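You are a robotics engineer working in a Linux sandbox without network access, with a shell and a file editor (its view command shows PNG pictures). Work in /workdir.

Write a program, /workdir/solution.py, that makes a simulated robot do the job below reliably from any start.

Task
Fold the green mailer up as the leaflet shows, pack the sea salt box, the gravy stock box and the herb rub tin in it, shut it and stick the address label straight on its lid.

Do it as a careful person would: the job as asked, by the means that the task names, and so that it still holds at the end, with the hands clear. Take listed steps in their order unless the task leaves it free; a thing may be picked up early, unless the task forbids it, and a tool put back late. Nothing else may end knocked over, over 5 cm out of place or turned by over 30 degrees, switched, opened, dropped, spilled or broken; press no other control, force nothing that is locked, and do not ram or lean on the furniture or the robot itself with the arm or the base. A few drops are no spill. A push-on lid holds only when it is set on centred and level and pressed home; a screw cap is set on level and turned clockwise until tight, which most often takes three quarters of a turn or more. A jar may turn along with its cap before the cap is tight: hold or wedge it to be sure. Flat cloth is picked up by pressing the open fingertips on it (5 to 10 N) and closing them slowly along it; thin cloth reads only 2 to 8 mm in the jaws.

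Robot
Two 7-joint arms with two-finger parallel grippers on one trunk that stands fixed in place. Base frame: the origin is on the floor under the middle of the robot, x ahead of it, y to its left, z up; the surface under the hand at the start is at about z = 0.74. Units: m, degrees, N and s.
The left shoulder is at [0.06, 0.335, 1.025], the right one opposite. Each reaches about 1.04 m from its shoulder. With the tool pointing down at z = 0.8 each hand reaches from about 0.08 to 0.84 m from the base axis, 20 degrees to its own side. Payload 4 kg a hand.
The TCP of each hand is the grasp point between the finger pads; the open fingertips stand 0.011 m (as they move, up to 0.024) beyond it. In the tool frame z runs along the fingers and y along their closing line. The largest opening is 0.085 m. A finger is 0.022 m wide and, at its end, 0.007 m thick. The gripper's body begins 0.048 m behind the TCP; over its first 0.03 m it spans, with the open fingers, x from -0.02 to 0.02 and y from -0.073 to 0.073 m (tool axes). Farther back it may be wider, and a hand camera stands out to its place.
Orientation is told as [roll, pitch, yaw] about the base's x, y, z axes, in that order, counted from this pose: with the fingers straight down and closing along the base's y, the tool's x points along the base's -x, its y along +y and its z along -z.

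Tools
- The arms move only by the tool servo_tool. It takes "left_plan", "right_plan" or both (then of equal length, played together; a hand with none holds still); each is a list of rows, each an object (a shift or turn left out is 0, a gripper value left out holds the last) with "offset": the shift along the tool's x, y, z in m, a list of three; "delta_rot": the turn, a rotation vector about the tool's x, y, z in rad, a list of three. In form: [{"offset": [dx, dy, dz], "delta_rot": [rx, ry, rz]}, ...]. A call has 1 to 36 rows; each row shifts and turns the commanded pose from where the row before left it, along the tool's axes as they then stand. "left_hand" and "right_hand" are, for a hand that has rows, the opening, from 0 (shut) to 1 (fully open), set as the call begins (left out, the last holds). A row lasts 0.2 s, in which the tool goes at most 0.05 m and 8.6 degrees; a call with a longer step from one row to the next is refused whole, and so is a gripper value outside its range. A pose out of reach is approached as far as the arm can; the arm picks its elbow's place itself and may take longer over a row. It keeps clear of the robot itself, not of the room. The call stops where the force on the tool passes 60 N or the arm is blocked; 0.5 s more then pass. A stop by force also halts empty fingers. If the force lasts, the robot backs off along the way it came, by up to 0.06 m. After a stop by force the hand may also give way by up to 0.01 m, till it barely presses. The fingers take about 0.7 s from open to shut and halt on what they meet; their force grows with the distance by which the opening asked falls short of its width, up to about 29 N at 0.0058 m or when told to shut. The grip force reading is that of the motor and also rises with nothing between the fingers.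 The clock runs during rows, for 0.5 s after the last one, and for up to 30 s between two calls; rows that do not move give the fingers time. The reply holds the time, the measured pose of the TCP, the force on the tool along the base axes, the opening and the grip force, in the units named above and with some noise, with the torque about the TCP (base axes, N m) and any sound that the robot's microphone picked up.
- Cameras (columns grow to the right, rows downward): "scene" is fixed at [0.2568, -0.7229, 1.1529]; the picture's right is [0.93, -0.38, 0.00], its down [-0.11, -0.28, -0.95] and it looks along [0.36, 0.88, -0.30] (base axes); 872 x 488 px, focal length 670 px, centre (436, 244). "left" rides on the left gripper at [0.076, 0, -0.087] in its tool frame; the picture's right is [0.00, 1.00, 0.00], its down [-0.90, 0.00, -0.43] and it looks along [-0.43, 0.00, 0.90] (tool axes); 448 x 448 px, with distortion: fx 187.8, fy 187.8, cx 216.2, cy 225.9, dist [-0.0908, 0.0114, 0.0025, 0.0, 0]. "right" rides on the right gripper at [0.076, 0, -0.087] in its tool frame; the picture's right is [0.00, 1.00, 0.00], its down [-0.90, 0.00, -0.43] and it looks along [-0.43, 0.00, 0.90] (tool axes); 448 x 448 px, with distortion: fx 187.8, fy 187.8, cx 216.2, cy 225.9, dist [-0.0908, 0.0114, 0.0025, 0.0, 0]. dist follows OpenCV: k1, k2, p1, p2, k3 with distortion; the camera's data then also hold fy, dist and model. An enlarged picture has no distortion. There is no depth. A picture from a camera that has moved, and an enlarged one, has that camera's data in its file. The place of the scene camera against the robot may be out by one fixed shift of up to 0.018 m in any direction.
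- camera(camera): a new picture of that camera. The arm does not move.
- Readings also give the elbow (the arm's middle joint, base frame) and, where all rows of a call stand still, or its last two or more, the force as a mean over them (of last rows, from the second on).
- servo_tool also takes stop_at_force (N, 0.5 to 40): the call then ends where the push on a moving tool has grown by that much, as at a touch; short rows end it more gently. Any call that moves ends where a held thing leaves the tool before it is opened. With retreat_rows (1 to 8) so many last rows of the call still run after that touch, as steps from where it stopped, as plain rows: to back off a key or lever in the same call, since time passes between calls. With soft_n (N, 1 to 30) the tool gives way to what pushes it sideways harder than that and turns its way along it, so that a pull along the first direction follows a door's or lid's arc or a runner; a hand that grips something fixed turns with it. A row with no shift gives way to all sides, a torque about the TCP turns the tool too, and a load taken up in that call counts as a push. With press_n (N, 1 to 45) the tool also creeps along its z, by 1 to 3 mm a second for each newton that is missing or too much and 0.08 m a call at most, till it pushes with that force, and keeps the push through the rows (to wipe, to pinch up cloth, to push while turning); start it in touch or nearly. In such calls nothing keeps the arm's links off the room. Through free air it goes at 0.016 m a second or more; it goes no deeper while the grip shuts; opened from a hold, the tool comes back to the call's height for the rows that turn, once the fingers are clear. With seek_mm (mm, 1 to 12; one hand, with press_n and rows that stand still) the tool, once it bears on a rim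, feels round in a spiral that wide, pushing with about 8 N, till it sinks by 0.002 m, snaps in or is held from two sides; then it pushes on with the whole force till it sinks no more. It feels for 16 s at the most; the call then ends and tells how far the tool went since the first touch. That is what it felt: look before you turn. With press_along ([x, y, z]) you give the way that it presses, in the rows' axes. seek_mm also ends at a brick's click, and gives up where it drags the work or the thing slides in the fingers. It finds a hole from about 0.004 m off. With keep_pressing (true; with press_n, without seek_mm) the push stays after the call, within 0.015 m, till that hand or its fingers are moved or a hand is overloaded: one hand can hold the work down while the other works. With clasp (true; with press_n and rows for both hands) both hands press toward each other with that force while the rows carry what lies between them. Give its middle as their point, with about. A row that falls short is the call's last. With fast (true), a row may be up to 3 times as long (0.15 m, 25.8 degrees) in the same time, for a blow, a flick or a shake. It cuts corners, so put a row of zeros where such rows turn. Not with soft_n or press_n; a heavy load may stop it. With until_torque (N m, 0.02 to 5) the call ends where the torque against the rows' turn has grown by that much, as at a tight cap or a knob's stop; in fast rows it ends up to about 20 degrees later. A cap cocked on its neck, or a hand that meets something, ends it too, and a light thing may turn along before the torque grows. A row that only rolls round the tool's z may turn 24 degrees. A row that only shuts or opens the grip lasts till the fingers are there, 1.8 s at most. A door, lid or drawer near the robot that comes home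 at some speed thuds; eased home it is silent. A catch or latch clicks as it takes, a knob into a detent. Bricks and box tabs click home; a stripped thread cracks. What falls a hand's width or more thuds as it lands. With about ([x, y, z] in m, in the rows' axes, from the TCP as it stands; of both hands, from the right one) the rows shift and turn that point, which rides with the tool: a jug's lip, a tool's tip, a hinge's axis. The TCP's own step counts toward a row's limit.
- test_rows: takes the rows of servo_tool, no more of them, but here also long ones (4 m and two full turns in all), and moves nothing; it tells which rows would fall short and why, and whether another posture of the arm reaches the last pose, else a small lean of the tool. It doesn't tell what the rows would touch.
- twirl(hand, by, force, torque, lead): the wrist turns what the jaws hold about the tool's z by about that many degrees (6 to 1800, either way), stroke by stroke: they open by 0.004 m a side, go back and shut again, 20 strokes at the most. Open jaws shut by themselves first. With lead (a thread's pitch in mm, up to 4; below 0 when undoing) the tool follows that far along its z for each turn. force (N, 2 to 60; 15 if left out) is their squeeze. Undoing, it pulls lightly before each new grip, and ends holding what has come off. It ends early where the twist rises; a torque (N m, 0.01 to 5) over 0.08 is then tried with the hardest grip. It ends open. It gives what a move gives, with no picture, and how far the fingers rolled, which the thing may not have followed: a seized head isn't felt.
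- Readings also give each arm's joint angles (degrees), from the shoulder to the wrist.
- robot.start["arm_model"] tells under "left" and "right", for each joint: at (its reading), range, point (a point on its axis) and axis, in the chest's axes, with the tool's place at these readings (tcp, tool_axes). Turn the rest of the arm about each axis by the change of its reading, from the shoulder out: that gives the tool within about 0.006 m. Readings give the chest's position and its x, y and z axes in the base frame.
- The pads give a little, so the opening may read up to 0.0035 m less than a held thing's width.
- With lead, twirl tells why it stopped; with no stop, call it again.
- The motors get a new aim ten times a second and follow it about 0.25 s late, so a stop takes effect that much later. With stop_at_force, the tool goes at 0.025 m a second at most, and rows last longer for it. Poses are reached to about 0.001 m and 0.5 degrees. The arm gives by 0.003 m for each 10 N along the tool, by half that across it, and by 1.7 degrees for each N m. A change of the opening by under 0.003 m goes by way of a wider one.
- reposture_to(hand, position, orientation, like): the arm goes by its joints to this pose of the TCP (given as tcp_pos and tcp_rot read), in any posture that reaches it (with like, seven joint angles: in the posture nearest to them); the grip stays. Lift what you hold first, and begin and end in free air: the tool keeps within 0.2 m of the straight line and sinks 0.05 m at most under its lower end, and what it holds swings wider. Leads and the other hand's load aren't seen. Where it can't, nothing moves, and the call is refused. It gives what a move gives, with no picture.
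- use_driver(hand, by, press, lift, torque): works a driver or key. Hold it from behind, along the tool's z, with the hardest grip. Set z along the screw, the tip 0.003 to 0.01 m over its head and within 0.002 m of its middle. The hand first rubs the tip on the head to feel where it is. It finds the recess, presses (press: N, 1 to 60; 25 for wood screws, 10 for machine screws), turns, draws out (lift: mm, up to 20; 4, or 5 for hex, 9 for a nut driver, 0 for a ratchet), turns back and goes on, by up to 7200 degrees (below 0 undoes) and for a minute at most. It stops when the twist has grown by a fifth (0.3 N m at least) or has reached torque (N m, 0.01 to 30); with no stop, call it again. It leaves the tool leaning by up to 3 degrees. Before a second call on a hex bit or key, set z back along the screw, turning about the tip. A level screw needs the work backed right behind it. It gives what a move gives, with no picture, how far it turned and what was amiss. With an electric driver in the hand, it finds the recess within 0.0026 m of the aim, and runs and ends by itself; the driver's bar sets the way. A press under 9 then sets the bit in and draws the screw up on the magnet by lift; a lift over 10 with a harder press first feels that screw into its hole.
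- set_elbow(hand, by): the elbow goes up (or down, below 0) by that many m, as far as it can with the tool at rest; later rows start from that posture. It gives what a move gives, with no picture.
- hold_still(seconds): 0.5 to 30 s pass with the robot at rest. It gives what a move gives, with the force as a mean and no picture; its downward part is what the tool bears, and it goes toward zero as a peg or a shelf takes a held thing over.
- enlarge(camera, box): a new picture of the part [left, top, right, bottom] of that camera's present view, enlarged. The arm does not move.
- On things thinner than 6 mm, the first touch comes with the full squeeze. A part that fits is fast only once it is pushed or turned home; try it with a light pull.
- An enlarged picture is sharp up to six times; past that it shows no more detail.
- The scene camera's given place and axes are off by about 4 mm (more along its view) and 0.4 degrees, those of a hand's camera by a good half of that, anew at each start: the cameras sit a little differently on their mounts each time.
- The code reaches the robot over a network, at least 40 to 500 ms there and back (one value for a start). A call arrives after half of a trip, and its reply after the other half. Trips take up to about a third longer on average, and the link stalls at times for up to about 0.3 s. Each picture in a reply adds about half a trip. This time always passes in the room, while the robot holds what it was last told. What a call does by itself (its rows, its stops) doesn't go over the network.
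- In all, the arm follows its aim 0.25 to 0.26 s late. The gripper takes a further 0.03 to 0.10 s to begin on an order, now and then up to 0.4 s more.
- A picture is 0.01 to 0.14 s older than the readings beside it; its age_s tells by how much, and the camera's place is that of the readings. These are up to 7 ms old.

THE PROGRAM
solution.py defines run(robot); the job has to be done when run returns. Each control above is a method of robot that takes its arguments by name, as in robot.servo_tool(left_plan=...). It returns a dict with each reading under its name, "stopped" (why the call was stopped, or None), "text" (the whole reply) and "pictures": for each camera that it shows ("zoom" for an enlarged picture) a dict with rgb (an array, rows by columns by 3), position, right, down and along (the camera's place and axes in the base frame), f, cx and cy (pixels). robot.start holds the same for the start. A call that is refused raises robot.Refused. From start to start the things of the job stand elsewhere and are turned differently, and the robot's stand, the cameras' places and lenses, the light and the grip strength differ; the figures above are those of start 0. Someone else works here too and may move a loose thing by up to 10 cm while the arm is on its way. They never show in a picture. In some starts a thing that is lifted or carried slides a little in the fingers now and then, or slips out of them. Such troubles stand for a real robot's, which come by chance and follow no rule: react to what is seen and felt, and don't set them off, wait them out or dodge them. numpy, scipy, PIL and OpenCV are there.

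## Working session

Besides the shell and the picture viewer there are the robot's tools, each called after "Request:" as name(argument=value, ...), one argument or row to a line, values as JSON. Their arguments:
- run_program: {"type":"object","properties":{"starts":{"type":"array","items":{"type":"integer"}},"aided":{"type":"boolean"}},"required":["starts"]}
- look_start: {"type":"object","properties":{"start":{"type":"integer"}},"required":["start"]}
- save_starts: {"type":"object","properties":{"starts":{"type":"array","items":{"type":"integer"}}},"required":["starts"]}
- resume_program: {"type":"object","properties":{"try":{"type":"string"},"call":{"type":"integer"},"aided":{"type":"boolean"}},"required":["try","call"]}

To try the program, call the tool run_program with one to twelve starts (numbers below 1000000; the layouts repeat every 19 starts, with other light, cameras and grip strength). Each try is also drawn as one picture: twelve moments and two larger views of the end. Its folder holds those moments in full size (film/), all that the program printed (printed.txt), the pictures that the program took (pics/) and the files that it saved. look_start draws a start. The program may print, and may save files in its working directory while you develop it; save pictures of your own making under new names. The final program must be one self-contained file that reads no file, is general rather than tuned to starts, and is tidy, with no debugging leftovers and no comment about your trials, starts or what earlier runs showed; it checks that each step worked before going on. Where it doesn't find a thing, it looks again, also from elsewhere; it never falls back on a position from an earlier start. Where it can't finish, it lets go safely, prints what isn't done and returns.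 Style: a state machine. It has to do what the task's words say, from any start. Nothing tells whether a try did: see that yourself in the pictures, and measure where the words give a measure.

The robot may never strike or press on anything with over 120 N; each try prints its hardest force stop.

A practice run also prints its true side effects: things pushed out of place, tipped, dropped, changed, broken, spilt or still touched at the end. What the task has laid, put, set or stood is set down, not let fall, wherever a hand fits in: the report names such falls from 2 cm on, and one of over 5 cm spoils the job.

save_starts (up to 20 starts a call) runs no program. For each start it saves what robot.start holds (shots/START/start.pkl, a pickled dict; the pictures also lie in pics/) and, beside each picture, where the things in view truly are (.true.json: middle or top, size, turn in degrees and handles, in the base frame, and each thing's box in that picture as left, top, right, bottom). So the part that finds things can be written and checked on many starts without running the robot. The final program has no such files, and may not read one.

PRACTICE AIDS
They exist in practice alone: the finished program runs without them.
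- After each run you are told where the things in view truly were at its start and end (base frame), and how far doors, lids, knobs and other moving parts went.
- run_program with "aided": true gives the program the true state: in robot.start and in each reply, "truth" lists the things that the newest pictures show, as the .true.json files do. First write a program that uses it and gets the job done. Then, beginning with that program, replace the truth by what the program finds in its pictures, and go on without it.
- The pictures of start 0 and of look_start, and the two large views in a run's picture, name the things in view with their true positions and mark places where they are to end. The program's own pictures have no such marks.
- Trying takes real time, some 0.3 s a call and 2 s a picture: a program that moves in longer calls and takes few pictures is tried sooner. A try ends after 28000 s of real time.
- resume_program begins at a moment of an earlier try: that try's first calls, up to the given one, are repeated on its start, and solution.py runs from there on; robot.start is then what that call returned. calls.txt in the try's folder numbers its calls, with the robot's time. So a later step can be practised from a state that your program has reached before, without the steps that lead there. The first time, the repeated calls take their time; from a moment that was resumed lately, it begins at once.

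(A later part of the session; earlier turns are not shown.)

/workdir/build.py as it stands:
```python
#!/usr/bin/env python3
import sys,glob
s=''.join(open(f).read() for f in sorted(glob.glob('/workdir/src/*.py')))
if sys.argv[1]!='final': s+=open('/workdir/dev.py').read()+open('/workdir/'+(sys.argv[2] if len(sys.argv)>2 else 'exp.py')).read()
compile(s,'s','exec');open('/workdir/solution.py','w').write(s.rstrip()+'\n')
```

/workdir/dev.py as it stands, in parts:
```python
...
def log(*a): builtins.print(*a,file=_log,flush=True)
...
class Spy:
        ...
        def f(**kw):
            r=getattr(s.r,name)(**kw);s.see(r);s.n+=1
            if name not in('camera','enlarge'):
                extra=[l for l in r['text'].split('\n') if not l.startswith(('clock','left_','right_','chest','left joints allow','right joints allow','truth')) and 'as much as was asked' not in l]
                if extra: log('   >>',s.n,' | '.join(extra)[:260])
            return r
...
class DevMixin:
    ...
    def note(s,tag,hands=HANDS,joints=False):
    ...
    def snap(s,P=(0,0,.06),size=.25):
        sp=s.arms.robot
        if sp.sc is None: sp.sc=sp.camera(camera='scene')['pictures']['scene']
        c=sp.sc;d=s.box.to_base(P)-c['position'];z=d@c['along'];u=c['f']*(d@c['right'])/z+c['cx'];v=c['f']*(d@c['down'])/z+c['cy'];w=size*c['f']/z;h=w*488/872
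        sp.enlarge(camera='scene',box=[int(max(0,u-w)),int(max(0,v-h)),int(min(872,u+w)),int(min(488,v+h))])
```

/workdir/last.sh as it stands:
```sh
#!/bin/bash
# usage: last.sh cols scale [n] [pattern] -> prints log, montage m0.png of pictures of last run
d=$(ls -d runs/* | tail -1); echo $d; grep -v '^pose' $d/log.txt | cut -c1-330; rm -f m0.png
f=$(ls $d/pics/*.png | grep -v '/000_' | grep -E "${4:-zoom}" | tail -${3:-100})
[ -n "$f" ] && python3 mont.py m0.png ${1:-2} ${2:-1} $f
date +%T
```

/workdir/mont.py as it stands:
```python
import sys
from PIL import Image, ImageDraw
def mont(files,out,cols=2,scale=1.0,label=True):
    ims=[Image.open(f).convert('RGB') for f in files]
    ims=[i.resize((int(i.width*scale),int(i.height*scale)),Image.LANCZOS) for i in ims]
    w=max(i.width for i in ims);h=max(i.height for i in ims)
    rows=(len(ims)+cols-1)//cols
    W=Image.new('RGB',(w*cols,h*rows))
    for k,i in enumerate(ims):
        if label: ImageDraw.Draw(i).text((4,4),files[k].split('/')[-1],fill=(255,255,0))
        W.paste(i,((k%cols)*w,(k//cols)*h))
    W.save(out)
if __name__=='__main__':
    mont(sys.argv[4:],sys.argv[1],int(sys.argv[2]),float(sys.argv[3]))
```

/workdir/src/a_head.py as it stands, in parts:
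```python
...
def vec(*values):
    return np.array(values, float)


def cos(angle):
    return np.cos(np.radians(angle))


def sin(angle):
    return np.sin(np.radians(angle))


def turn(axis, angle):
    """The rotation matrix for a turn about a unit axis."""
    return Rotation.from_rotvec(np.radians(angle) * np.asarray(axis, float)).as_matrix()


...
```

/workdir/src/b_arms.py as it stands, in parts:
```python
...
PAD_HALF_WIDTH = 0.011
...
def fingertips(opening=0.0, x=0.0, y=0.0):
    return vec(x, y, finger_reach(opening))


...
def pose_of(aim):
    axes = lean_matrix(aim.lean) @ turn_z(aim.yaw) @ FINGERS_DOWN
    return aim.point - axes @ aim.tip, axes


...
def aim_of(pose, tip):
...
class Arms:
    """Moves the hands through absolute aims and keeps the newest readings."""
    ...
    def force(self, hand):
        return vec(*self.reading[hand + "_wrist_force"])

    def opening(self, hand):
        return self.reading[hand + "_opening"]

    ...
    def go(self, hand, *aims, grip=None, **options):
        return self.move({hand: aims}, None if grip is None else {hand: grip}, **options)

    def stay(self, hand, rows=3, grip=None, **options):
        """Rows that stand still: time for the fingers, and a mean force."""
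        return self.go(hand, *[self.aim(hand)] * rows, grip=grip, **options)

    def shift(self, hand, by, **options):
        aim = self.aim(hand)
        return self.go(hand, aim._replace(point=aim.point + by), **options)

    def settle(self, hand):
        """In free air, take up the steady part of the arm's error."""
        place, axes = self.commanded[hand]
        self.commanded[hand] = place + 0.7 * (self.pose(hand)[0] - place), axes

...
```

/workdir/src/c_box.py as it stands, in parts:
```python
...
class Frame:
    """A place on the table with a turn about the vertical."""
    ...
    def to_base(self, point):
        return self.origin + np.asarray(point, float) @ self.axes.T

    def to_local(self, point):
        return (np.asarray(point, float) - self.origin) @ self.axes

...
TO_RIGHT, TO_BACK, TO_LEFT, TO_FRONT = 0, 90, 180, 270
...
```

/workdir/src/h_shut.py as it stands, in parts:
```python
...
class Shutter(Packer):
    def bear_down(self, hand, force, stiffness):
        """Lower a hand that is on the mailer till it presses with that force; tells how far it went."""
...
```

View /workdir/m0.png

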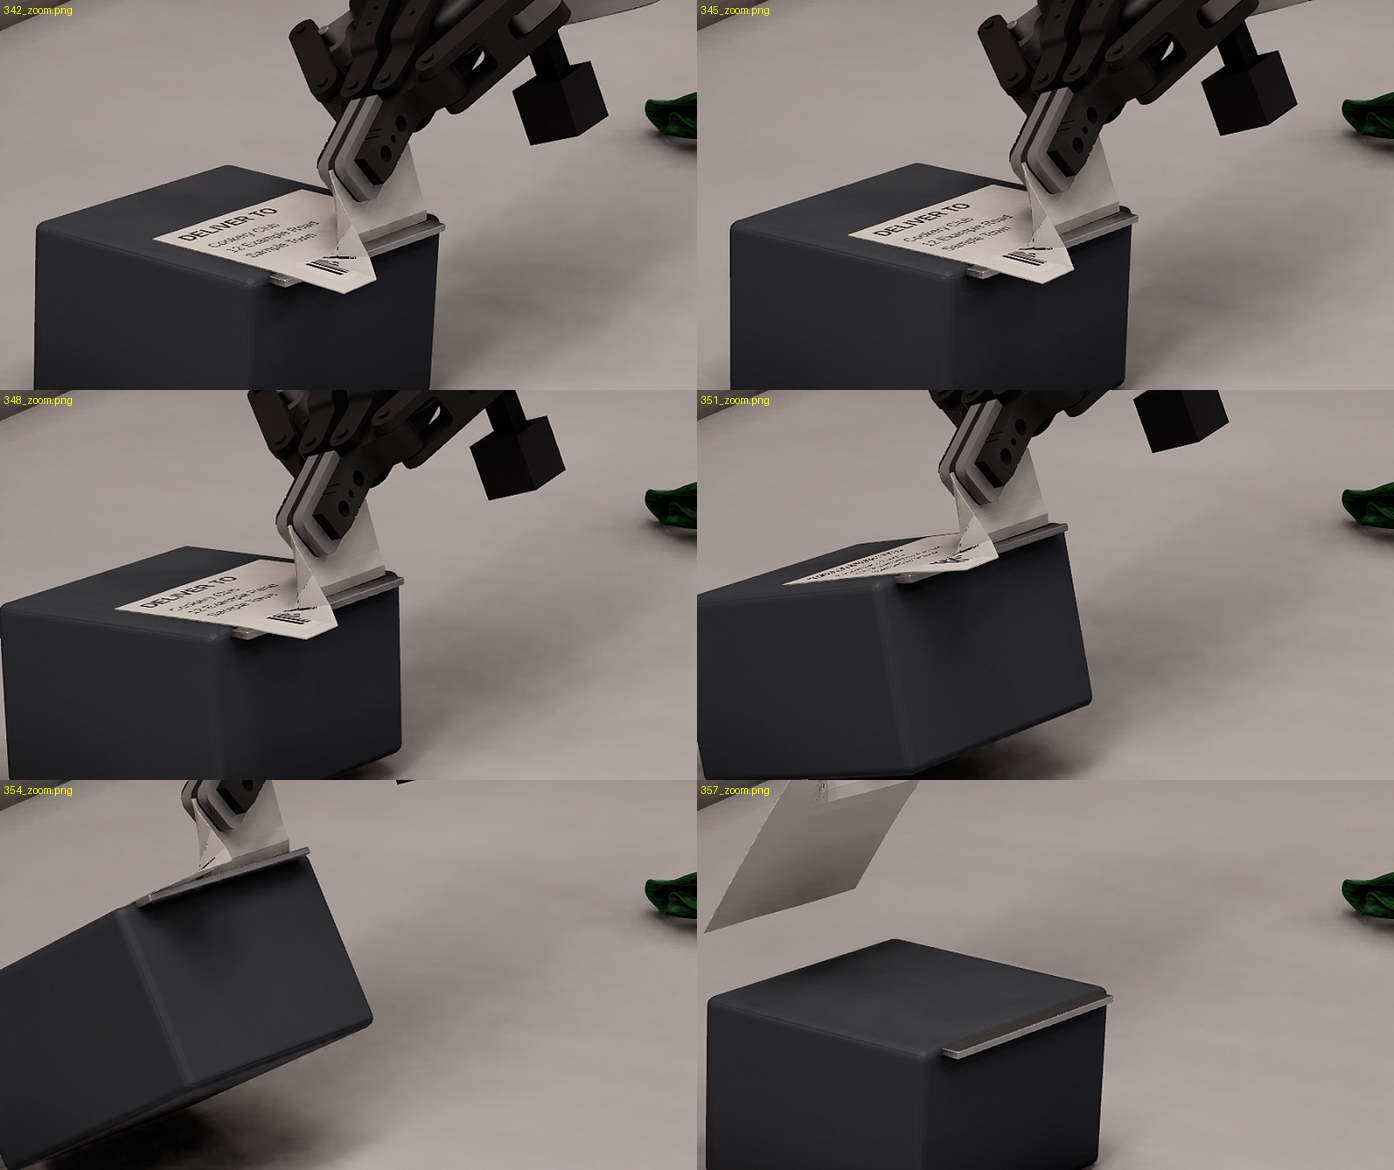

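```bash
cd /workdir && cp exp.py exp_hold.py && cat > exp.py <<'EOF'
HIDE='lbe lfe rbe rfe lo ro li ri lt rt lw rw F B'.split()
class D(DevMixin,Shutter): pass
def run(robot):
    d=D(Arms(Spy(robot)));a=d.arms;sp=a.robot;sp.camera(camera='scene');b=d.box=Frame(.449,-.005,.74,-89)
    def lab(tag,cam='scene'):
        sp.camera(camera=cam);t=sp.T['address label'];f=sp.T['label feeder'];log(tag,sp.n,round(a.reading['clock'],1),(fr.to_local(t['centre'])*1e3).round(),t['tilt'],t['foot_top_z'],'F',(a.force('right')@fr.axes).round(1),'T',(vec(*a.reading['right_ft_torque'])@fr.axes).round(2),a.opening('right'),(fr.to_local(f['centre'])*1e3).round(),f['tilt'])
    try:
        a.go('left',b.aim((-.42,0.05,.25),TO_LEFT))
        t=sp.T['address label'];fr=Frame(*t['centre'],t['yaw']);al=55
        def hold(f,p,tilt=0):
            aim=f.aim((0,0,0),al,90*vec(sin(al),-cos(al)))
            pl,ax=pose_of(aim);R=turn(f.axes[:,0],-tilt)
            return aim_of((f.to_base(p)-R@ax@fingertips(),R@ax),fingertips())
        back=vec(sin(al),-cos(al),0);g=vec(.002,-.038,0)
        a.go('right',hold(fr,g+.06*back+vec(0,0,.06)),hold(fr,g+.04*back),grip=.016);a.settle('right')
        a.go('right',hold(fr,g),step=.015)
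        a.stay('right',3,grip=0);lab('grip')
        def peel(th,p): return hold(fr,vec(.002,-.023+p,0)+(.015+p)*vec(0,-cos(th),sin(th)),th)
        for th,p in ((30,-.001),(60,-.001),(90,0),(110,.003),(110,.008),(110,.015),(110,.025),(110,.04),(110,.05),(110,.06)):
            a.go('right',*[peel(th,p)]*3,step=.006)
        lab('start')
        for p in np.arange(.062,.11,.003):
            a.go('right',*[peel(110,p)]*2,step=.006);lab(f'p {p:.3f}');d.snap(b.to_local(fr.to_base((0,.07,0))),.17)
            if sp.T['label feeder']['tilt']<3 or sp.T['label feeder']['tilt']>60: break
    except Trouble as e: log('TROUBLE',e);d.snap();d.note('end',joints=True)
EOF
./build.py dev
```

```text
(no output)
```

Request:
resume_program(
  try="runs/046_start4",
  call=273,
  aided=true,
)

```text
start 4: the program ran to its end; ended at 500 s after 62 calls; force stops 0; side effects: kit label feed tipped; kit label is still touched; picture: runs/053_start4/film.png
truly, at the start (base frame, m): green mailer middle [0.52, 0.013, 0.741], turned -88.0 degrees; sea salt box middle [0.458, 0.334, 0.749], turned -66.0 degrees; green mailer inside top [0.524, 0.013, 0.743], turned -88.0 degrees; gravy stock box middle [0.584, 0.317, 0.748], turned -162.0 degrees; herb rub tin middle [0.677, 0.42, 0.749], turned -176.0 degrees; address label middle [0.627, -0.317, 0.815], turned -104.0 degrees; green mailer right wall top middle [0.527, -0.162, 0.741], turned to 0.0 degrees (shut 90.0, open 0.0); green mailer right outer wall middle [0.526, -0.122, 0.741], turned to -0.0 degrees (shut 90.0, open 0.0); green mailer right inner wall middle [0.529, -0.201, 0.741], turned to 0.0 degrees (shut 90.0, open 0.0); green mailer right front ear middle [0.431, -0.112, 0.741], turned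 to -0.0 degrees (shut 90.0, open 0.0); green mailer right back ear middle [0.619, -0.104, 0.741], turned to 0.0 degrees (shut 90.0, open 0.0); label feeder middle [0.663, -0.326, 0.777], turned -104.0 degrees; green mailer front wall middle [0.425, 0.009, 0.741], turned to -0.0 degrees (shut 90.0, open 0.0); green mailer back wall middle [0.616, 0.017, 0.741], turned to -0.0 degrees (shut 90.0, open 0.0); green mailer right lid wing middle [0.714, -0.093, 0.741], turned to 0.0 degrees (shut 90.0, open 0.0); green mailer left inner wall middle [0.511, 0.227, 0.741], turned to 0.0 degrees (shut 90.0, open 0.0)
truly, at the end (base frame, m): green mailer middle [0.449, -0.005, 0.741], turned -89.0 degrees; sea salt box middle [0.458, 0.334, 0.749], turned -66.0 degrees; gravy stock box middle [0.584, 0.317, 0.748], turned -162.0 degrees; herb rub tin middle [0.677, 0.42, 0.749], turned -176.0 degrees; address label middle [0.752, -0.343, 0.864], turned -107.0 degrees; label feeder middle [0.731, -0.34, 0.811], turned -107.0 degrees; green mailer left wall top middle [0.447, 0.09, 0.816], turned to 73.2 degrees (shut 90.0, open 0.0); leaflet middle [0.933, -0.032, 0.873], turned -93.0 degrees; green mailer right wall top middle [0.452, -0.1, 0.815], turned to 81.1 degrees (shut 90.0, open 0.0); green mailer left outer wall middle [0.447, 0.093, 0.778], turned to 89.8 degrees (shut 90.0, open 0.0); green mailer left inner wall middle [0.447, 0.086, 0.78], turned to 106.0 degrees (shut 90.0, open 0.0); green mailer right outer wall middle [0.452, -0.104, 0.778], turned to 89.7 degrees (shut 90.0, open 0.0); green mailer right inner wall middle [0.452, -0.097, 0.78], turned to 98.3 degrees (shut 90.0, open 0.0); green mailer back wall middle [0.508, -0.004, 0.778], turned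 to 91.0 degrees (shut 90.0, open 0.0)
truly, parts that move: green mailer right wall top turns from 90 (shut) to 0 (open) degrees: 0 at the start, 0 to 81.1 on the way, 81.1 at the end; green mailer right outer wall turns from 90 (shut) to 0 (open) degrees: -0 at the start, -0 to 89.7 on the way, 89.7 at the end; green mailer right inner wall turns from 90 (shut) to 0 (open) degrees: 0 at the start, 0 to 98.3 on the way, 98.3 at the end; green mailer right front ear turns from 90 (shut) to 0 (open) degrees: -0 at the start, -0 to -0 on the way, -0 at the end; green mailer right back ear turns from 90 (shut) to 0 (open) degrees: 0 at the start, 0 to 0 on the way, 0 at the end; green mailer front wall turns from 90 (shut) to 0 (open) degrees: -0 at the start, -0 to 89.2 on the way, 89.2 at the end; green mailer back wall turns from 90 (shut) to 0 (open) degrees: -0 at the start, -0 to 91 on the way, 91 at the end; green mailer right lid wing turns from 90 (shut) to 0 (open) degrees: 0 at the start, 0 to 0 on the way, 0 at the end
```

```bash
cd /workdir && ./last.sh 2 0.7 4
```

```text
runs/053_start4
grip 6 463.5 [0. 0. 0.] 0 [0.814, 0.816] F [-1.4  0.6  2.1] T [ 0.07  0.02 -0.02] 0.0005 [  0.  37. -38.] 0
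start 17 480.3 [-2. 73. 46.] 32 [0.83, 0.892] F [-0.1 -3.9 -0.6] T [-0.13 -0.04  0.12] 0.0005 [  0.  78. -12.] 32
p 0.062 19 481.4 [-1. 76. 47.] 33 [0.83, 0.893] F [ 1.2 -3.1 -2.2] T [-0.11  0.18  0.14] 0.0005 [ -0.  79. -11.] 33
p 0.065 22 482.7 [-1. 79. 47.] 35 [0.83, 0.895] F [ 0.4 -3.  -3.3] T [-0.02 -0.07  0.18] 0.0005 [  0.  81. -11.] 35
p 0.068 25 484.0 [-2. 85. 49.] 38 [0.83, 0.897] F [ 1.7 -0.1 -8.6] T [0.11 0.27 0.05] 0.0005 [-0. 84. -9.] 38
p 0.071 28 485.3 [-3. 90. 50.] 40 [0.83, 0.899] F [  0.    1.9 -15. ] T [ 0.22  0.14 -0.09] 0.0005 [-1. 87. -8.] 40
p 0.074 31 486.6 [-3. 94. 50.] 42 [0.829, 0.9] F [ -0.5   1.9 -15.8] T [ 0.23  0.1  -0.09] 0.0005 [-0. 89. -7.] 42
p 0.077 34 487.9 [-3. 97. 50.] 44 [0.829, 0.901] F [ -0.6   0.6 -15.7] T [ 0.21  0.16 -0.07] 0.0005 [-1. 90. -7.] 44
p 0.080 37 489.2 [ -3. 100.  50.] 45 [0.829, 0.902] F [  0.1   0.3 -13.9] T [ 0.18  0.14 -0.06] 0.0005 [-1. 92. -6.] 45
p 0.083 40 490.4 [ -4. 104.  51.] 47 [0.828, 0.904] F [ -0.1   0.5 -13.9] T [ 0.18  0.09 -0.01] 0.0005 [-2. 94. -5.] 47
p 0.086 43 491.7 [ -4. 107.  50.] 49 [0.827, 0.904] F [ -0.2  -0.4 -13.2] T [ 0.17  0.16 -0.02] 0.0005 [-1. 97. -5.] 49
p 0.089 46 493.0 [ -4. 111.  50.] 51 [0.827, 0.904] F [ -0.4   0.5 -14.6] T [ 0.15  0.19 -0.02] 0.0005 [-2. 98. -5.] 51
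p 0.092 49 494.3 [ -4. 114.  50.] 52 [0.826, 0.905] F [  0.5   0.3 -12.5] T [ 0.13  0.1  -0.01] 0.0005 [-2. 99. -5.] 52
p 0.095 52 495.6 [ -5. 118.  50.] 54 [0.825, 0.906] F [ -0.6  -0.6 -13.2] T [0.15 0.22 0.01] 0.0005 [ -2. 102.  -4.] 54
p 0.098 55 496.9 [ -5. 120.  50.] 55 [0.824, 0.906] F [ -0.3   0.7 -14.2] T [0.12 0.18 0.  ] 0.0005 [ -2. 103.  -4.] 55
p 0.101 58 498.2 [ -5. 124.  50.] 57 [0.823, 0.907] F [  0.1  -0.8 -14.6] T [0.11 0.16 0.03] 0.0005 [ -2. 105.  -4.] 57
   >> 60 stops so far: 1 | stopped in row 2 (right hand): the arm was blocked; the commanded pose is now the measured one
TROUBLE the arm was stopped: stopped in row 2 (right hand): the arm was blocked; the commanded pose is now the measured one
end #62 t500 l[-420,49,251] F[0.1,0.1,0.5] o0 [15,22,38,89,-14,74,-66] r[346,286,155] F[0.5,0.3,-11.6] o0 [-30,76,-31,29,-24,92,-95] box[0,0,1] y0 t0 L~91
20:59:27
```

```bash
cd /workdir && cat > exp.py <<'EOF'
HIDE='lbe lfe rbe rfe lo ro li ri lt rt lw rw F B'.split()
class D(DevMixin,Shutter): pass
def run(robot):
    d=D(Arms(Spy(robot)));a=d.arms;sp=a.robot;sp.camera(camera='scene');b=d.box=Frame(.449,-.005,.74,-89)
    def lab(tag,cam='scene'):
        sp.camera(camera=cam);t=sp.T['address label'];log(tag,sp.n,'address label' in sp.fresh,(fr.to_local(t['centre'])*1e3).round(),round(t['yaw']-fr.yaw),t['tilt'],t['foot_top_z'],'F',(a.force('right')@fr.axes).round(1),'L',(a.force('left')@fr.axes).round(1),a.opening('right'),(fr.to_local(sp.T['label feeder']['centre'])*1e3).round())
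    def free(): return np.linalg.norm(fr.to_local(vec(*sp.T['address label']['centre']))-fr.to_local(sp.T['label feeder']['centre'])-[0,-.037,.038])>.012
    try:
        a.go('left',b.aim((-.2,0.0,.25),TO_LEFT))
        t=sp.T['address label'];fr=Frame(*t['centre'],t['yaw'])
        def hold(p,al,tilt=0):
            aim=fr.aim((0,0,0),al,90*vec(sin(al),-cos(al)))
            pl,ax=pose_of(aim);R=turn(fr.axes[:,0],-tilt)
            return aim_of((fr.to_base(p)-R@ax@fingertips(),R@ax),fingertips())
        al=55;back=vec(sin(al),-cos(al),0);g=vec(.002,-.038,0)
        a.go('right',hold(g+.08*back+vec(0,0,.03),al),hold(g+.05*back,al),grip=.016);a.settle('right');a.go('right',hold(g,al),step=.015)
        a.stay('right',3,grip=0);lab('grip')
        L=lambda w,u=-.054,v=.02: fr.aim((u,v,w),TO_LEFT-90,(-35,-25))
        a.go('left',b.aim((0,0,.2),TO_BACK,(-20,0)),L(.05),L(.012),grip=0);a.go('left',L(-.008),step=.005);d.bear_down('left',32,2500);lab('held')
        d.snap(b.to_local(fr.origin),.15)
        for p in (.004,.008,.012,.016,.02,.025,.03):
            a.shift('right',fr.axes@vec(0,-.004,.001));a.stay('right',3);lab(f'pull {p}')
            if free() or np.linalg.norm(a.force('right'))>38: break
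        d.snap(b.to_local(fr.origin),.15)
    except Trouble as e: log('TROUBLE',e);d.snap();d.note('end',joints=True)
EOF
./build.py dev
```

```text
(no output)
```

Request:
resume_program(
  try="runs/046_start4",
  call=273,
  aided=true,
)

```text
start 4: the program ran to its end; ended at 488 s after 34 calls; force stops 0; side effects: kit label feed is still touched; kit label is still touched; picture: runs/054_start4/film.png
truly, at the start (base frame, m): green mailer middle [0.52, 0.013, 0.741], turned -88.0 degrees; sea salt box middle [0.458, 0.334, 0.749], turned -66.0 degrees; green mailer inside top [0.524, 0.013, 0.743], turned -88.0 degrees; gravy stock box middle [0.584, 0.317, 0.748], turned -162.0 degrees; herb rub tin middle [0.677, 0.42, 0.749], turned -176.0 degrees; address label middle [0.627, -0.317, 0.815], turned -104.0 degrees; green mailer right wall top middle [0.527, -0.162, 0.741], turned to 0.0 degrees (shut 90.0, open 0.0); green mailer right outer wall middle [0.526, -0.122, 0.741], turned to -0.0 degrees (shut 90.0, open 0.0); green mailer right inner wall middle [0.529, -0.201, 0.741], turned to 0.0 degrees (shut 90.0, open 0.0); green mailer right front ear middle [0.431, -0.112, 0.741], turned to -0.0 degrees (shut 90.0, open 0.0); green mailer right back ear middle [0.619, -0.104, 0.741], turned to 0.0 degrees (shut 90.0, open 0.0); label feeder middle [0.663, -0.326, 0.777], turned -104.0 degrees; green mailer front wall middle [0.425, 0.009, 0.741], turned to -0.0 degrees (shut 90.0, open 0.0); green mailer back wall middle [0.616, 0.017, 0.741], turned to -0.0 degrees (shut 90.0, open 0.0); green mailer right lid wing middle [0.714, -0.093, 0.741], turned to 0.0 degrees (shut 90.0, open 0.0); green mailer left inner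 wall middle [0.511, 0.227, 0.741], turned to 0.0 degrees (shut 90.0, open 0.0)
truly, at the end (base frame, m): sea salt box middle [0.458, 0.334, 0.749], turned -66.0 degrees; gravy stock box middle [0.584, 0.317, 0.748], turned -162.0 degrees; herb rub tin middle [0.677, 0.42, 0.749], turned -176.0 degrees; address label middle [0.611, -0.32, 0.815], turned -113.0 degrees; label feeder middle [0.646, -0.334, 0.777], turned -113.0 degrees; green mailer right outer wall middle [0.452, -0.104, 0.778], turned to 89.7 degrees (shut 90.0, open 0.0); green mailer right wall top middle [0.452, -0.1, 0.815], turned to 81.1 degrees (shut 90.0, open 0.0); green mailer right inner wall middle [0.452, -0.097, 0.78], turned to 98.3 degrees (shut 90.0, open 0.0); green mailer back wall middle [0.508, -0.004, 0.778], turned to 91.0 degrees (shut 90.0, open 0.0); green mailer lid middle [0.45, -0.005, 0.812], turned to 91.2 degrees (shut 90.0, open 0.0); green mailer front wall middle [0.39, -0.007, 0.778], turned to 89.2 degrees (shut 90.0, open 0.0); leaflet middle [0.933, -0.032, 0.873], turned -93.0 degrees; green mailer left wall top middle [0.447, 0.09, 0.816], turned to 73.2 degrees (shut 90.0, open 0.0); green mailer left outer wall middle [0.447, 0.093, 0.778], turned to 89.8 degrees (shut 90.0, open 0.0)
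truly, parts that move: green mailer right wall top turns from 90 (shut) to 0 (open) degrees: 0 at the start, 0 to 81.1 on the way, 81.1 at the end; green mailer right outer wall turns from 90 (shut) to 0 (open) degrees: -0 at the start, -0 to 89.7 on the way, 89.7 at the end; green mailer right inner wall turns from 90 (shut) to 0 (open) degrees: 0 at the start, 0 to 98.3 on the way, 98.3 at the end; green mailer right front ear turns from 90 (shut) to 0 (open) degrees: -0 at the start, -0 to -0 on the way, -0 at the end; green mailer right back ear turns from 90 (shut) to 0 (open) degrees: 0 at the start, 0 to 0 on the way, 0 at the end; green mailer front wall turns from 90 (shut) to 0 (open) degrees: -0 at the start, -0 to 89.2 on the way, 89.2 at the end; green mailer back wall turns from 90 (shut) to 0 (open) degrees: -0 at the start, -0 to 91 on the way, 91 at the end; green mailer right lid wing turns from 90 (shut) to 0 (open) degrees: 0 at the start, 0 to 0 on the way, 0 at the end
```

```bash
cd /workdir && ./last.sh 2 0.7 4
```

```text
runs/054_start4
grip 6 True [0. 0. 0.] 0 0 [0.814, 0.816] F [-0.  -0.2  0.7] L [-0.2  0.1  0.6] 0.0005 [  0.  37. -38.]
held 11 True [0. 0. 0.] 0 0 [0.814, 0.816] F [-0.3  2.1 -0.5] L [ -9.2 -14.6  24.8] 0.0005 [  0.  37. -38.]
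pull 0.004 15 True [0. 0. 0.] 0 0 [0.814, 0.816] F [-2.5 10.  -0.6] L [ -9.4 -14.9  25.1] 0.0005 [  0.  37. -38.]
pull 0.008 18 True [0. 0. 0.] -1 0 [0.814, 0.816] F [-7.4 19.5 -0.1] L [ -9.7 -14.7  25.6] 0.0005 [  0.  37. -38.]
pull 0.012 21 True [ 0. -1.  0.] -1 0 [0.814, 0.816] F [-9.3 24.5 -1.3] L [ -7.4 -13.4  25.1] 0.0005 [  1.  36. -38.]
pull 0.016 24 True [ 3. -3.  0.] -3 0 [0.814, 0.816] F [-5.5 23.9 -3.4] L [ -5.3 -11.   23.7] 0.0005 [  4.  33. -38.]
pull 0.02 27 True [ 4. -7.  0.] -5 0 [0.814, 0.816] F [-5.1 24.8 -4. ] L [ -2.7 -11.5  23.6] 0.0005 [  7.  30. -38.]
pull 0.025 30 True [  6. -10.   0.] -7 0 [0.814, 0.816] F [-5.8 25.3 -5.9] L [  0.  -10.4  23.9] 0.0005 [ 10.  26. -38.]
pull 0.03 33 True [  7. -15.   0.] -9 0 [0.814, 0.816] F [-6.1 23.1 -8.6] L [  0.6 -10.8  23.9] 0.001 [ 12.  23. -38.]
21:03:24
```

```bash
cd /workdir && cat > exp.py <<'EOF'
HIDE='lbe lfe rbe rfe lo ro li ri lt rt lw rw F B'.split()
class D(DevMixin,Shutter): pass
def run(robot):
    d=D(Arms(Spy(robot)));a=d.arms;sp=a.robot;sp.camera(camera='scene');b=d.box=Frame(.449,-.005,.74,-89)
    def lab(tag,cam='scene'):
        sp.camera(camera=cam);t=sp.T['address label'];log(tag,sp.n,'address label' in sp.fresh,(fr.to_local(t['centre'])*1e3).round(),round(t['yaw']-fr.yaw),t['tilt'],t['foot_top_z'],'F',(a.force('right')@fr.axes).round(1),'L',(a.force('left')@fr.axes).round(1),a.opening('right'),(fr.to_local(sp.T['label feeder']['centre'])*1e3).round())
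    def free(): return np.linalg.norm(fr.to_local(vec(*sp.T['address label']['centre']))-fr.to_local(sp.T['label feeder']['centre'])-[0,-.037,.038])>.006
    try:
        a.go('left',b.aim((-.2,0.0,.25),TO_LEFT))
        t=sp.T['address label'];fr=Frame(*t['centre'],t['yaw'])
        def hold(p,al,tilt=0):
            aim=fr.aim((0,0,0),al,90*vec(sin(al),-cos(al)))
            pl,ax=pose_of(aim);R=turn(fr.axes[:,0],-tilt)
            return aim_of((fr.to_base(p)-R@ax@fingertips(),R@ax),fingertips())
        al=55;back=vec(sin(al),-cos(al),0);g=vec(.002,-.038,0)
        a.go('right',hold(g+.08*back+vec(0,0,.03),al),hold(g+.05*back,al),grip=.016);a.settle('right');a.go('right',hold(g,al),step=.015)
        a.stay('right',3,grip=0);lab('grip')
        L=lambda w,u=-.0,v=.0: fr.aim((u,v,w),TO_LEFT-90,(-35,-15),fingertips(0,-PAD_HALF_WIDTH))
        a.go('left',b.aim((0,0,.2),TO_BACK,(-20,0)),L(.05),L(.012),grip=0);a.settle('left');a.go('left',L(-.001),step=.005);d.bear_down('left',6,2500);lab('touch centre')
        d.snap(b.to_local(fr.origin),.15)
        for p in ((0,-.003,0),(0,0,0),(0,0,.004),(0,0,0)):
            a.go('right',*[hold(g+p,al)]*4,step=.004);lab(f'pull {p}')
        a.go('left',L(.012))
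        for p in ((0,0,.004),(0,0,0)):
            a.go('right',*[hold(g+p,al)]*4,step=.004);lab(f'test {p}')
            if free(): return
        a.go('left',L(.012,0,.055));a.go('left',L(-.008,0,.055),step=.005);d.bear_down('left',50,2500);lab('held')
        for p in (.004,.008,.011,.014,.017,.02):
            a.go('right',*[hold(g+(0,0,p),al)]*4,step=.004);lab(f'up {p}')
            if free() or np.linalg.norm(a.force('right'))>38: break
        d.snap(b.to_local(fr.origin),.15)
    except Trouble as e: log('TROUBLE',e);d.snap();d.note('end',joints=True)
EOF
./build.py dev
```

```text
(no output)
```

Request:
resume_program(
  try="runs/046_start4",
  call=273,
  aided=true,
)

```text
start 4: the program ran to its end; ended at 493 s after 33 calls; force stops 0; side effects: kit label feed is still touched; kit label is still touched; picture: runs/055_start4/film.png
truly, at the start (base frame, m): green mailer middle [0.52, 0.013, 0.741], turned -88.0 degrees; sea salt box middle [0.458, 0.334, 0.749], turned -66.0 degrees; green mailer inside top [0.524, 0.013, 0.743], turned -88.0 degrees; gravy stock box middle [0.584, 0.317, 0.748], turned -162.0 degrees; herb rub tin middle [0.677, 0.42, 0.749], turned -176.0 degrees; address label middle [0.627, -0.317, 0.815], turned -104.0 degrees; green mailer right wall top middle [0.527, -0.162, 0.741], turned to 0.0 degrees (shut 90.0, open 0.0); green mailer right outer wall middle [0.526, -0.122, 0.741], turned to -0.0 degrees (shut 90.0, open 0.0); green mailer right inner wall middle [0.529, -0.201, 0.741], turned to 0.0 degrees (shut 90.0, open 0.0); green mailer right front ear middle [0.431, -0.112, 0.741], turned to -0.0 degrees (shut 90.0, open 0.0); green mailer right back ear middle [0.619, -0.104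, 0.741], turned to 0.0 degrees (shut 90.0, open 0.0); label feeder middle [0.663, -0.326, 0.777], turned -104.0 degrees; green mailer front wall middle [0.425, 0.009, 0.741], turned to -0.0 degrees (shut 90.0, open 0.0); green mailer back wall middle [0.616, 0.017, 0.741], turned to -0.0 degrees (shut 90.0, open 0.0); green mailer right lid wing middle [0.714, -0.093, 0.741], turned to 0.0 degrees (shut 90.0, open 0.0); green mailer left inner wall middle [0.511, 0.227, 0.741], turned to 0.0 degrees (shut 90.0, open 0.0)
truly, at the end (base frame, m): green mailer middle [0.449, -0.005, 0.741], turned -89.0 degrees; sea salt box middle [0.458, 0.334, 0.749], turned -66.0 degrees; gravy stock box middle [0.584, 0.317, 0.748], turned -162.0 degrees; herb rub tin middle [0.677, 0.42, 0.749], turned -176.0 degrees; address label middle [0.627, -0.317, 0.815], turned -104.0 degrees; label feeder middle [0.663, -0.326, 0.777], turned -104.0 degrees; green mailer right outer wall middle [0.452, -0.104, 0.778], turned to 89.7 degrees (shut 90.0, open 0.0); green mailer right wall top middle [0.452, -0.1, 0.815], turned to 81.1 degrees (shut 90.0, open 0.0); green mailer right inner wall middle [0.452, -0.097, 0.78], turned to 98.3 degrees (shut 90.0, open 0.0); green mailer back wall middle [0.508, -0.004, 0.778], turned to 91.0 degrees (shut 90.0, open 0.0); green mailer lid middle [0.45, -0.005, 0.812], turned to 91.2 degrees (shut 90.0, open 0.0); green mailer tuck flap middle [0.393, -0.006, 0.777], turned to 88.4 degrees (shut 90.0, open 0.0); green mailer front wall middle [0.39, -0.007, 0.778], turned to 89.2 degrees (shut 90.0, open 0.0); leaflet middle [0.933, -0.032, 0.873], turned -93.0 degrees; green mailer left inner wall middle [0.447, 0.086, 0.78], turned to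 106.0 degrees (shut 90.0, open 0.0); green mailer left wall top middle [0.447, 0.09, 0.816], turned to 73.2 degrees (shut 90.0, open 0.0)
truly, parts that move: green mailer right wall top turns from 90 (shut) to 0 (open) degrees: 0 at the start, 0 to 81.1 on the way, 81.1 at the end; green mailer right outer wall turns from 90 (shut) to 0 (open) degrees: -0 at the start, -0 to 89.7 on the way, 89.7 at the end; green mailer right inner wall turns from 90 (shut) to 0 (open) degrees: 0 at the start, 0 to 98.3 on the way, 98.3 at the end; green mailer right front ear turns from 90 (shut) to 0 (open) degrees: -0 at the start, -0 to -0 on the way, -0 at the end; green mailer right back ear turns from 90 (shut) to 0 (open) degrees: 0 at the start, 0 to 0 on the way, 0 at the end; green mailer front wall turns from 90 (shut) to 0 (open) degrees: -0 at the start, -0 to 89.2 on the way, 89.2 at the end; green mailer back wall turns from 90 (shut) to 0 (open) degrees: -0 at the start, -0 to 91 on the way, 91 at the end; green mailer right lid wing turns from 90 (shut) to 0 (open) degrees: 0 at the start, 0 to 0 on the way, 0 at the end
```

```bash
cd /workdir && ./last.sh 2 0.7 4
```

```text
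runs/055_start4
grip 6 True [0. 0. 0.] 0 0 [0.814, 0.816] F [0.  1.2 2.8] L [-0.  -0.3 -0.1] 0.0004 [  0.  37. -38.]
touch centre 11 True [0. 0. 0.] 0 0 [0.814, 0.816] F [-0.7  2.   1.9] L [-1.1 -0.8  5.8] 0.0004 [  0.  37. -38.]
pull (0, -0.003, 0) 14 True [0. 0. 0.] 0 0 [0.814, 0.816] F [-1.5  7.3  3.8] L [-0.3 -1.8  5.9] 0.0004 [  0.  37. -38.]
pull (0, 0, 0) 16 True [0. 0. 0.] 0 0 [0.814, 0.816] F [-0.   0.5  0.6] L [-0.7 -1.   5.7] 0.0004 [  0.  37. -38.]
pull (0, 0, 0.004) 18 True [0. 0. 0.] 0 0 [0.814, 0.816] F [-0.3 -1.4 -8.5] L [ 0.3 -1.9  5.2] 0.0004 [  0.  37. -38.]
pull (0, 0, 0) 20 True [0. 0. 0.] 0 0 [0.814, 0.816] F [-2.9 -2.6  0.5] L [-0.4 -0.5  5.3] 0.0004 [  0.  37. -38.]
test (0, 0, 0.004) 23 True [0. 0. 0.] 0 0 [0.814, 0.816] F [-1.2 -3.2 -6.4] L [-0.1 -0.5  0.5] 0.0004 [  0.  37. -38.]
test (0, 0, 0) 25 True [0. 0. 0.] 0 0 [0.814, 0.816] F [-0.2 -0.7  2.3] L [-0.4 -0.2 -0.1] 0.0004 [  0.  37. -38.]
TROUBLE the mailer could not be held down
end #33 t493 l[332,236,81] F[-15.9,-13.9,28.1] o0 [39,74,8,33,-51,42,4] r[307,136,75] F[0.7,3.0,-0.2] o0 [-87,121,-73,114,28,8,7] box[0,0,1] y0 t0 L=91 T=88
21:51:34
```

```bash
cd /workdir && cat > exp.py <<'EOF'
HIDE='lbe lfe rbe rfe lo ro li ri lt rt lw rw F B'.split()
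class D(DevMixin,Shutter): pass
def run(robot):
    d=D(Arms(Spy(robot)));a=d.arms;sp=a.robot;sp.camera(camera='scene');b=d.box=Frame(.449,-.005,.74,-89)
    def lab(tag,cam='scene'):
        sp.camera(camera=cam);t=sp.T['address label'];log(tag,sp.n,'address label' in sp.fresh,(fr.to_local(t['centre'])*1e3).round(),round(t['yaw']-fr.yaw),t['tilt'],t['foot_top_z'],'F',(a.force('right')@fr.axes).round(1),'L',(a.force('left')@fr.axes).round(1),a.opening('right'),(fr.to_local(sp.T['label feeder']['centre'])*1e3).round(),sp.T['label feeder']['tilt'])
    def free(): return sp.T['address label']['foot_top_z'][0]>.8185 and sp.T['label feeder']['tilt']<1
    try:
        a.go('left',b.aim((-.2,0.0,.25),TO_LEFT))
        t=sp.T['address label'];fr=Frame(*t['centre'],t['yaw'])
        def hold(p,al,tilt=0):
            aim=fr.aim((0,0,0),al,90*vec(sin(al),-cos(al)))
            pl,ax=pose_of(aim);R=turn(fr.axes[:,0],-tilt)
            return aim_of((fr.to_base(p)-R@ax@fingertips(),R@ax),fingertips())
        al=55;back=vec(sin(al),-cos(al),0);g=vec(.002,-.038,0)
        a.go('right',hold(g+.08*back+vec(0,0,.03),al),hold(g+.05*back,al),grip=.016);a.settle('right');a.go('right',hold(g,al),step=.015)
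        a.stay('right',3,grip=0);lab('grip')
        L=lambda w,u=-.0,v=.0: fr.aim((u,v,w),TO_LEFT-90,(-30,-10),fingertips(0,-PAD_HALF_WIDTH))
        a.go('left',b.aim((0,0,.2),TO_BACK,(-20,0)),L(.05,-.03,.01),L(.012,-.03,.01),grip=0);a.settle('left');a.go('left',*[L(-.013,-.03,.01)]*3,step=.005);lab('held')
        for p in (.004,.008,.011,.014,.017,.02):
            a.go('right',*[hold(g+(0,0,p),al)]*4,step=.004);lab(f'up {p}')
            if free(): return
            if np.linalg.norm(a.force('right'))>38: break
        d.snap(b.to_local(fr.origin),.15)
        a.go('right',*[hold(g,al)]*4,step=.004);lab('back')
        for dy in (3,6,-3,-6,0):
            a.go('right',*[hold(g,al+dy)]*4,step=.004);lab(f'twist {dy}')
        for p in ((0,0,.012),(0,0,0),(0,-.01,0),(0,0,0),(0,.006,0),(0,0,0)):
            a.go('right',*[hold(g+p,al)]*2,step=.04);lab(f'jerk {p}')
        a.go('left',L(.012,-.03,.01))
        a.go('right',*[hold(g+(0,0,.007),al)]*4,step=.004);lab('test')
    except Trouble as e: log('TROUBLE',e);d.snap();d.note('end',joints=True)
EOF
./build.py dev
```

```text
(no output)
```

Request:
resume_program(
  try="runs/046_start4",
  call=273,
  aided=true,
)

```text
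start 4: the program ran to its end; ended at 502 s after 49 calls; force stops 0; side effects: kit label is still touched; picture: runs/056_start4/film.png
truly, at the start (base frame, m): green mailer middle [0.52, 0.013, 0.741], turned -88.0 degrees; sea salt box middle [0.458, 0.334, 0.749], turned -66.0 degrees; green mailer inside top [0.524, 0.013, 0.743], turned -88.0 degrees; gravy stock box middle [0.584, 0.317, 0.748], turned -162.0 degrees; herb rub tin middle [0.677, 0.42, 0.749], turned -176.0 degrees; address label middle [0.627, -0.317, 0.815], turned -104.0 degrees; green mailer right wall top middle [0.527, -0.162, 0.741], turned to 0.0 degrees (shut 90.0, open 0.0); green mailer right outer wall middle [0.526, -0.122, 0.741], turned to -0.0 degrees (shut 90.0, open 0.0); green mailer right inner wall middle [0.529, -0.201, 0.741], turned to 0.0 degrees (shut 90.0, open 0.0); green mailer right front ear middle [0.431, -0.112, 0.741], turned to -0.0 degrees (shut 90.0, open 0.0); green mailer right back ear middle [0.619, -0.104, 0.741], turned to 0.0 degrees (shut 90.0, open 0.0); label feeder middle [0.663, -0.326, 0.777], turned -104.0 degrees; green mailer front wall middle [0.425, 0.009, 0.741], turned to -0.0 degrees (shut 90.0, open 0.0); green mailer back wall middle [0.616, 0.017, 0.741], turned to -0.0 degrees (shut 90.0, open 0.0); green mailer right lid wing middle [0.714, -0.093, 0.741], turned to 0.0 degrees (shut 90.0, open 0.0); green mailer left inner wall middle [0.511, 0.227, 0.741], turned to 0.0 degrees (shut 90.0, open 0.0)
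truly, at the end (base frame, m): sea salt box middle [0.458, 0.334, 0.749], turned -66.0 degrees; gravy stock box middle [0.584, 0.317, 0.748], turned -162.0 degrees; herb rub tin middle [0.677, 0.42, 0.749], turned -176.0 degrees; address label middle [0.629, -0.318, 0.816], turned -104.0 degrees; label feeder middle [0.665, -0.327, 0.777], turned -104.0 degrees; green mailer right outer wall middle [0.452, -0.104, 0.778], turned to 89.7 degrees (shut 90.0, open 0.0); green mailer right wall top middle [0.452, -0.1, 0.815], turned to 81.1 degrees (shut 90.0, open 0.0); green mailer right inner wall middle [0.452, -0.097, 0.78], turned to 98.3 degrees (shut 90.0, open 0.0); green mailer back wall middle [0.508, -0.004, 0.778], turned to 91.0 degrees (shut 90.0, open 0.0); green mailer lid middle [0.45, -0.005, 0.812], turned to 91.2 degrees (shut 90.0, open 0.0); leaflet middle [0.933, -0.032, 0.873], turned -93.0 degrees; green mailer front wall middle [0.39, -0.007, 0.778], turned to 89.2 degrees (shut 90.0, open 0.0); green mailer left wall top middle [0.447, 0.09, 0.816], turned to 73.2 degrees (shut 90.0, open 0.0); green mailer left outer wall middle [0.447, 0.093, 0.778], turned to 89.8 degrees (shut 90.0, open 0.0)
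truly, parts that move: green mailer right wall top turns from 90 (shut) to 0 (open) degrees: 0 at the start, 0 to 81.1 on the way, 81.1 at the end; green mailer right outer wall turns from 90 (shut) to 0 (open) degrees: -0 at the start, -0 to 89.7 on the way, 89.7 at the end; green mailer right inner wall turns from 90 (shut) to 0 (open) degrees: 0 at the start, 0 to 98.3 on the way, 98.3 at the end; green mailer right front ear turns from 90 (shut) to 0 (open) degrees: -0 at the start, -0 to -0 on the way, -0 at the end; green mailer right back ear turns from 90 (shut) to 0 (open) degrees: 0 at the start, 0 to 0 on the way, 0 at the end; green mailer front wall turns from 90 (shut) to 0 (open) degrees: -0 at the start, -0 to 89.2 on the way, 89.2 at the end; green mailer back wall turns from 90 (shut) to 0 (open) degrees: -0 at the start, -0 to 91 on the way, 91 at the end; green mailer right lid wing turns from 90 (shut) to 0 (open) degrees: 0 at the start, 0 to 0 on the way, 0 at the end
```

```bash
cd /workdir && ./last.sh 2 0.7 4
```

```text
runs/056_start4
grip 6 True [0. 0. 0.] 0 0 [0.814, 0.816] F [1.  0.5 1.6] L [ 0.1 -0.5  0. ] 0.0002 [  0.  37. -38.] 0
held 9 True [0. 0. 0.] 0 0 [0.815, 0.816] F [0.6 1.  1. ] L [-3.  -5.4 13.5] 0.0002 [  0.  37. -38.] 0
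up 0.004 11 True [0. 0. 1.] 0 0 [0.815, 0.816] F [-0.1  4.5 -4.8] L [-4.3 -6.7 12.7] 0.0002 [  0.  37. -38.] 0
up 0.008 13 True [0. 0. 1.] 0 0 [0.815, 0.816] F [-1.5  3.5 -9.2] L [-3.2 -6.4 13.8] 0.0002 [  0.  37. -38.] 0
up 0.011 15 True [-0.  1.  1.] 0 0 [0.815, 0.818] F [ -1.4   3.3 -20.1] L [-4.1 -6.8 13.5] 0.0007 [  0.  37. -37.] 0
up 0.014 17 True [0. 2. 3.] 0 1 [0.816, 0.82] F [ -0.6   3.3 -21. ] L [-3.5 -5.2 15. ] 0.0007 [  1.  38. -36.] 1
up 0.017 19 True [0. 3. 4.] 0 2 [0.816, 0.822] F [ -2.8   5.9 -24.2] L [-2.4 -4.2 16. ] 0.0014 [  1.  38. -36.] 2
up 0.02 21 True [0. 3. 5.] 0 2 [0.817, 0.824] F [ -2.6   7.4 -25.5] L [-2.5 -3.3 16.3] 0.0021 [  1.  39. -35.] 2
back 24 True [1. 0. 0.] 0 0 [0.815, 0.816] F [ 0.1  0.2 -1.4] L [-1.7 -4.8 13.6] 0.0004 [  1.  37. -38.] 0
twist 3 26 True [1. 0. 0.] 0 0 [0.815, 0.816] F [-0.2 -0.4  1.8] L [-0.8 -4.1 13.6] 0.0004 [  1.  37. -38.] 0
twist 6 28 True [1. 0. 0.] 0 0 [0.815, 0.816] F [ 0.3 -1.8  3. ] L [-1.  -4.5 14. ] 0.0004 [  1.  37. -38.] 0
twist -3 30 True [1. 0. 0.] 0 0 [0.815, 0.816] F [0.1 0.9 3.5] L [-2.1 -4.4 12.5] 0.0004 [  1.  37. -38.] 0
twist -6 32 True [1. 0. 0.] 0 0 [0.815, 0.816] F [2.1 3.6 3.4] L [-2.5 -4.  12.8] 0.0004 [  1.  37. -38.] 0
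twist 0 34 True [1. 0. 0.] 0 0 [0.815, 0.816] F [-0.2  0.7  2.8] L [-2.4 -4.5 13.2] 0.0004 [  1.  37. -38.] 0
jerk (0, 0, 0.012) 36 True [1. 2. 3.] 1 1 [0.816, 0.82] F [  0.2   2.6 -21.9] L [-1.3 -2.5 14.4] 0.0008 [  1.  40. -36.] 1
jerk (0, 0, 0) 38 True [2. 1. 1.] 1 0 [0.815, 0.816] F [ 1.6 -0.8 -5.5] L [-0.9 -3.1 12.1] 0.0005 [  2.  39. -38.] 0
jerk (0, -0.01, 0) 40 True [ 2. -0.  0.] 0 0 [0.815, 0.816] F [-4.5 17.1 -2.2] L [-0.3 -4.7 12.3] 0.0005 [  2.  37. -38.] 0
jerk (0, 0, 0) 42 True [ 2. -0.  0.] 0 0 [0.815, 0.816] F [ 4.7 -4.9 -2.2] L [-0.2 -4.  13.4] 0.0005 [  2.  37. -38.] 0
jerk (0, 0.006, 0) 44 True [0. 2. 0.] 0 0 [0.815, 0.816] F [  5.4 -12.   -2.9] L [-0.3 -0.3 11.8] 0.0005 [  1.  39. -38.] 0
jerk (0, 0, 0) 46 True [0. 2. 0.] 0 0 [0.815, 0.816] F [ 2.1  2.5 -0.5] L [-0.2 -1.7 11.9] 0.0005 [  1.  39. -38.] 0
test 49 True [0. 2. 1.] 0 0 [0.815, 0.817] F [-0.7  5.7 -9.2] L [-0.   0.1  0.8] 0.0008 [  1.  39. -38.] 0
21:55:12
```

```bash
cd /workdir && cat > exp.py <<'EOF'
HIDE='lbe lfe rbe rfe lo ro li ri lt rt lw rw F B'.split()
class D(DevMixin,Shutter): pass
def run(robot):
    d=D(Arms(Spy(robot)));a=d.arms;sp=a.robot;sp.camera(camera='scene');b=d.box=Frame(.449,-.005,.74,-89)
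    def lab(tag,cam='scene'):
        sp.camera(camera=cam);t=sp.T['address label'];log(tag,sp.n,'address label' in sp.fresh,(fr.to_local(t['centre'])*1e3).round(),round(t['yaw']-fr.yaw),t['tilt'],t['foot_top_z'],'F',(a.force('right')@fr.axes).round(1),a.opening('right'),(fr.to_local(sp.T['label feeder']['centre'])*1e3).round(),sp.T['label feeder']['tilt'])
    def free(): return np.linalg.norm(a.force('right'))<2.5
    try:
        a.go('left',b.aim((-.42,0.05,.25),TO_LEFT))
        t=sp.T['address label'];fr=Frame(*t['centre'],t['yaw'])
        def hold(p,al,tilt=0):
            aim=fr.aim((0,0,0),al,90*vec(sin(al),-cos(al)))
            pl,ax=pose_of(aim);R=turn(fr.axes[:,0],-tilt)
            return aim_of((fr.to_base(p)-R@ax@fingertips(),R@ax),fingertips())
        for al,g,grip in ((50,vec(-.010,-.0415,0),0),(55,vec(.026,-.036,0),0),(50,vec(-.041,-.0415,0),0),(55,vec(.002,-.036,0),.0012),(30,vec(-.006,-.033,0),0)):
            back=vec(sin(al),-cos(al),0)
            a.go('right',hold(g+.06*back+vec(0,-.01,.02),al),hold(g+vec(0,-.022,0),al),grip=.016);a.settle('right');a.go('right',hold(g,al),step=.015)
            a.stay('right',4,grip=grip);lab(f'grip {al} {g}');d.snap(b.to_local(fr.origin),.1)
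            for p in ((0,-.003,0),(0,-.002,.006)):
                a.go('right',*[hold(g+p,al)]*4,step=.004);lab(f'   pull {p}')
            if free():
                a.go('right',*[hold(g+(0,-.01,.03),al)]*4,step=.01);lab('   lifted');d.snap(b.to_local(fr.origin),.1)
                if sp.T['address label']['foot_top_z'][0]>.8165 or sp.T['address label']['centre'][2]>.825: break
            a.go('right',*[hold(g,al)]*2,step=.004);a.stay('right',2,grip=.016);a.go('right',hold(g+vec(0,-.022,0),al),step=.01)
            t=sp.T['address label']
    except Trouble as e: log('TROUBLE',e);d.snap();d.note('end',joints=True)
EOF
./build.py dev
```

```text
(no output)
```

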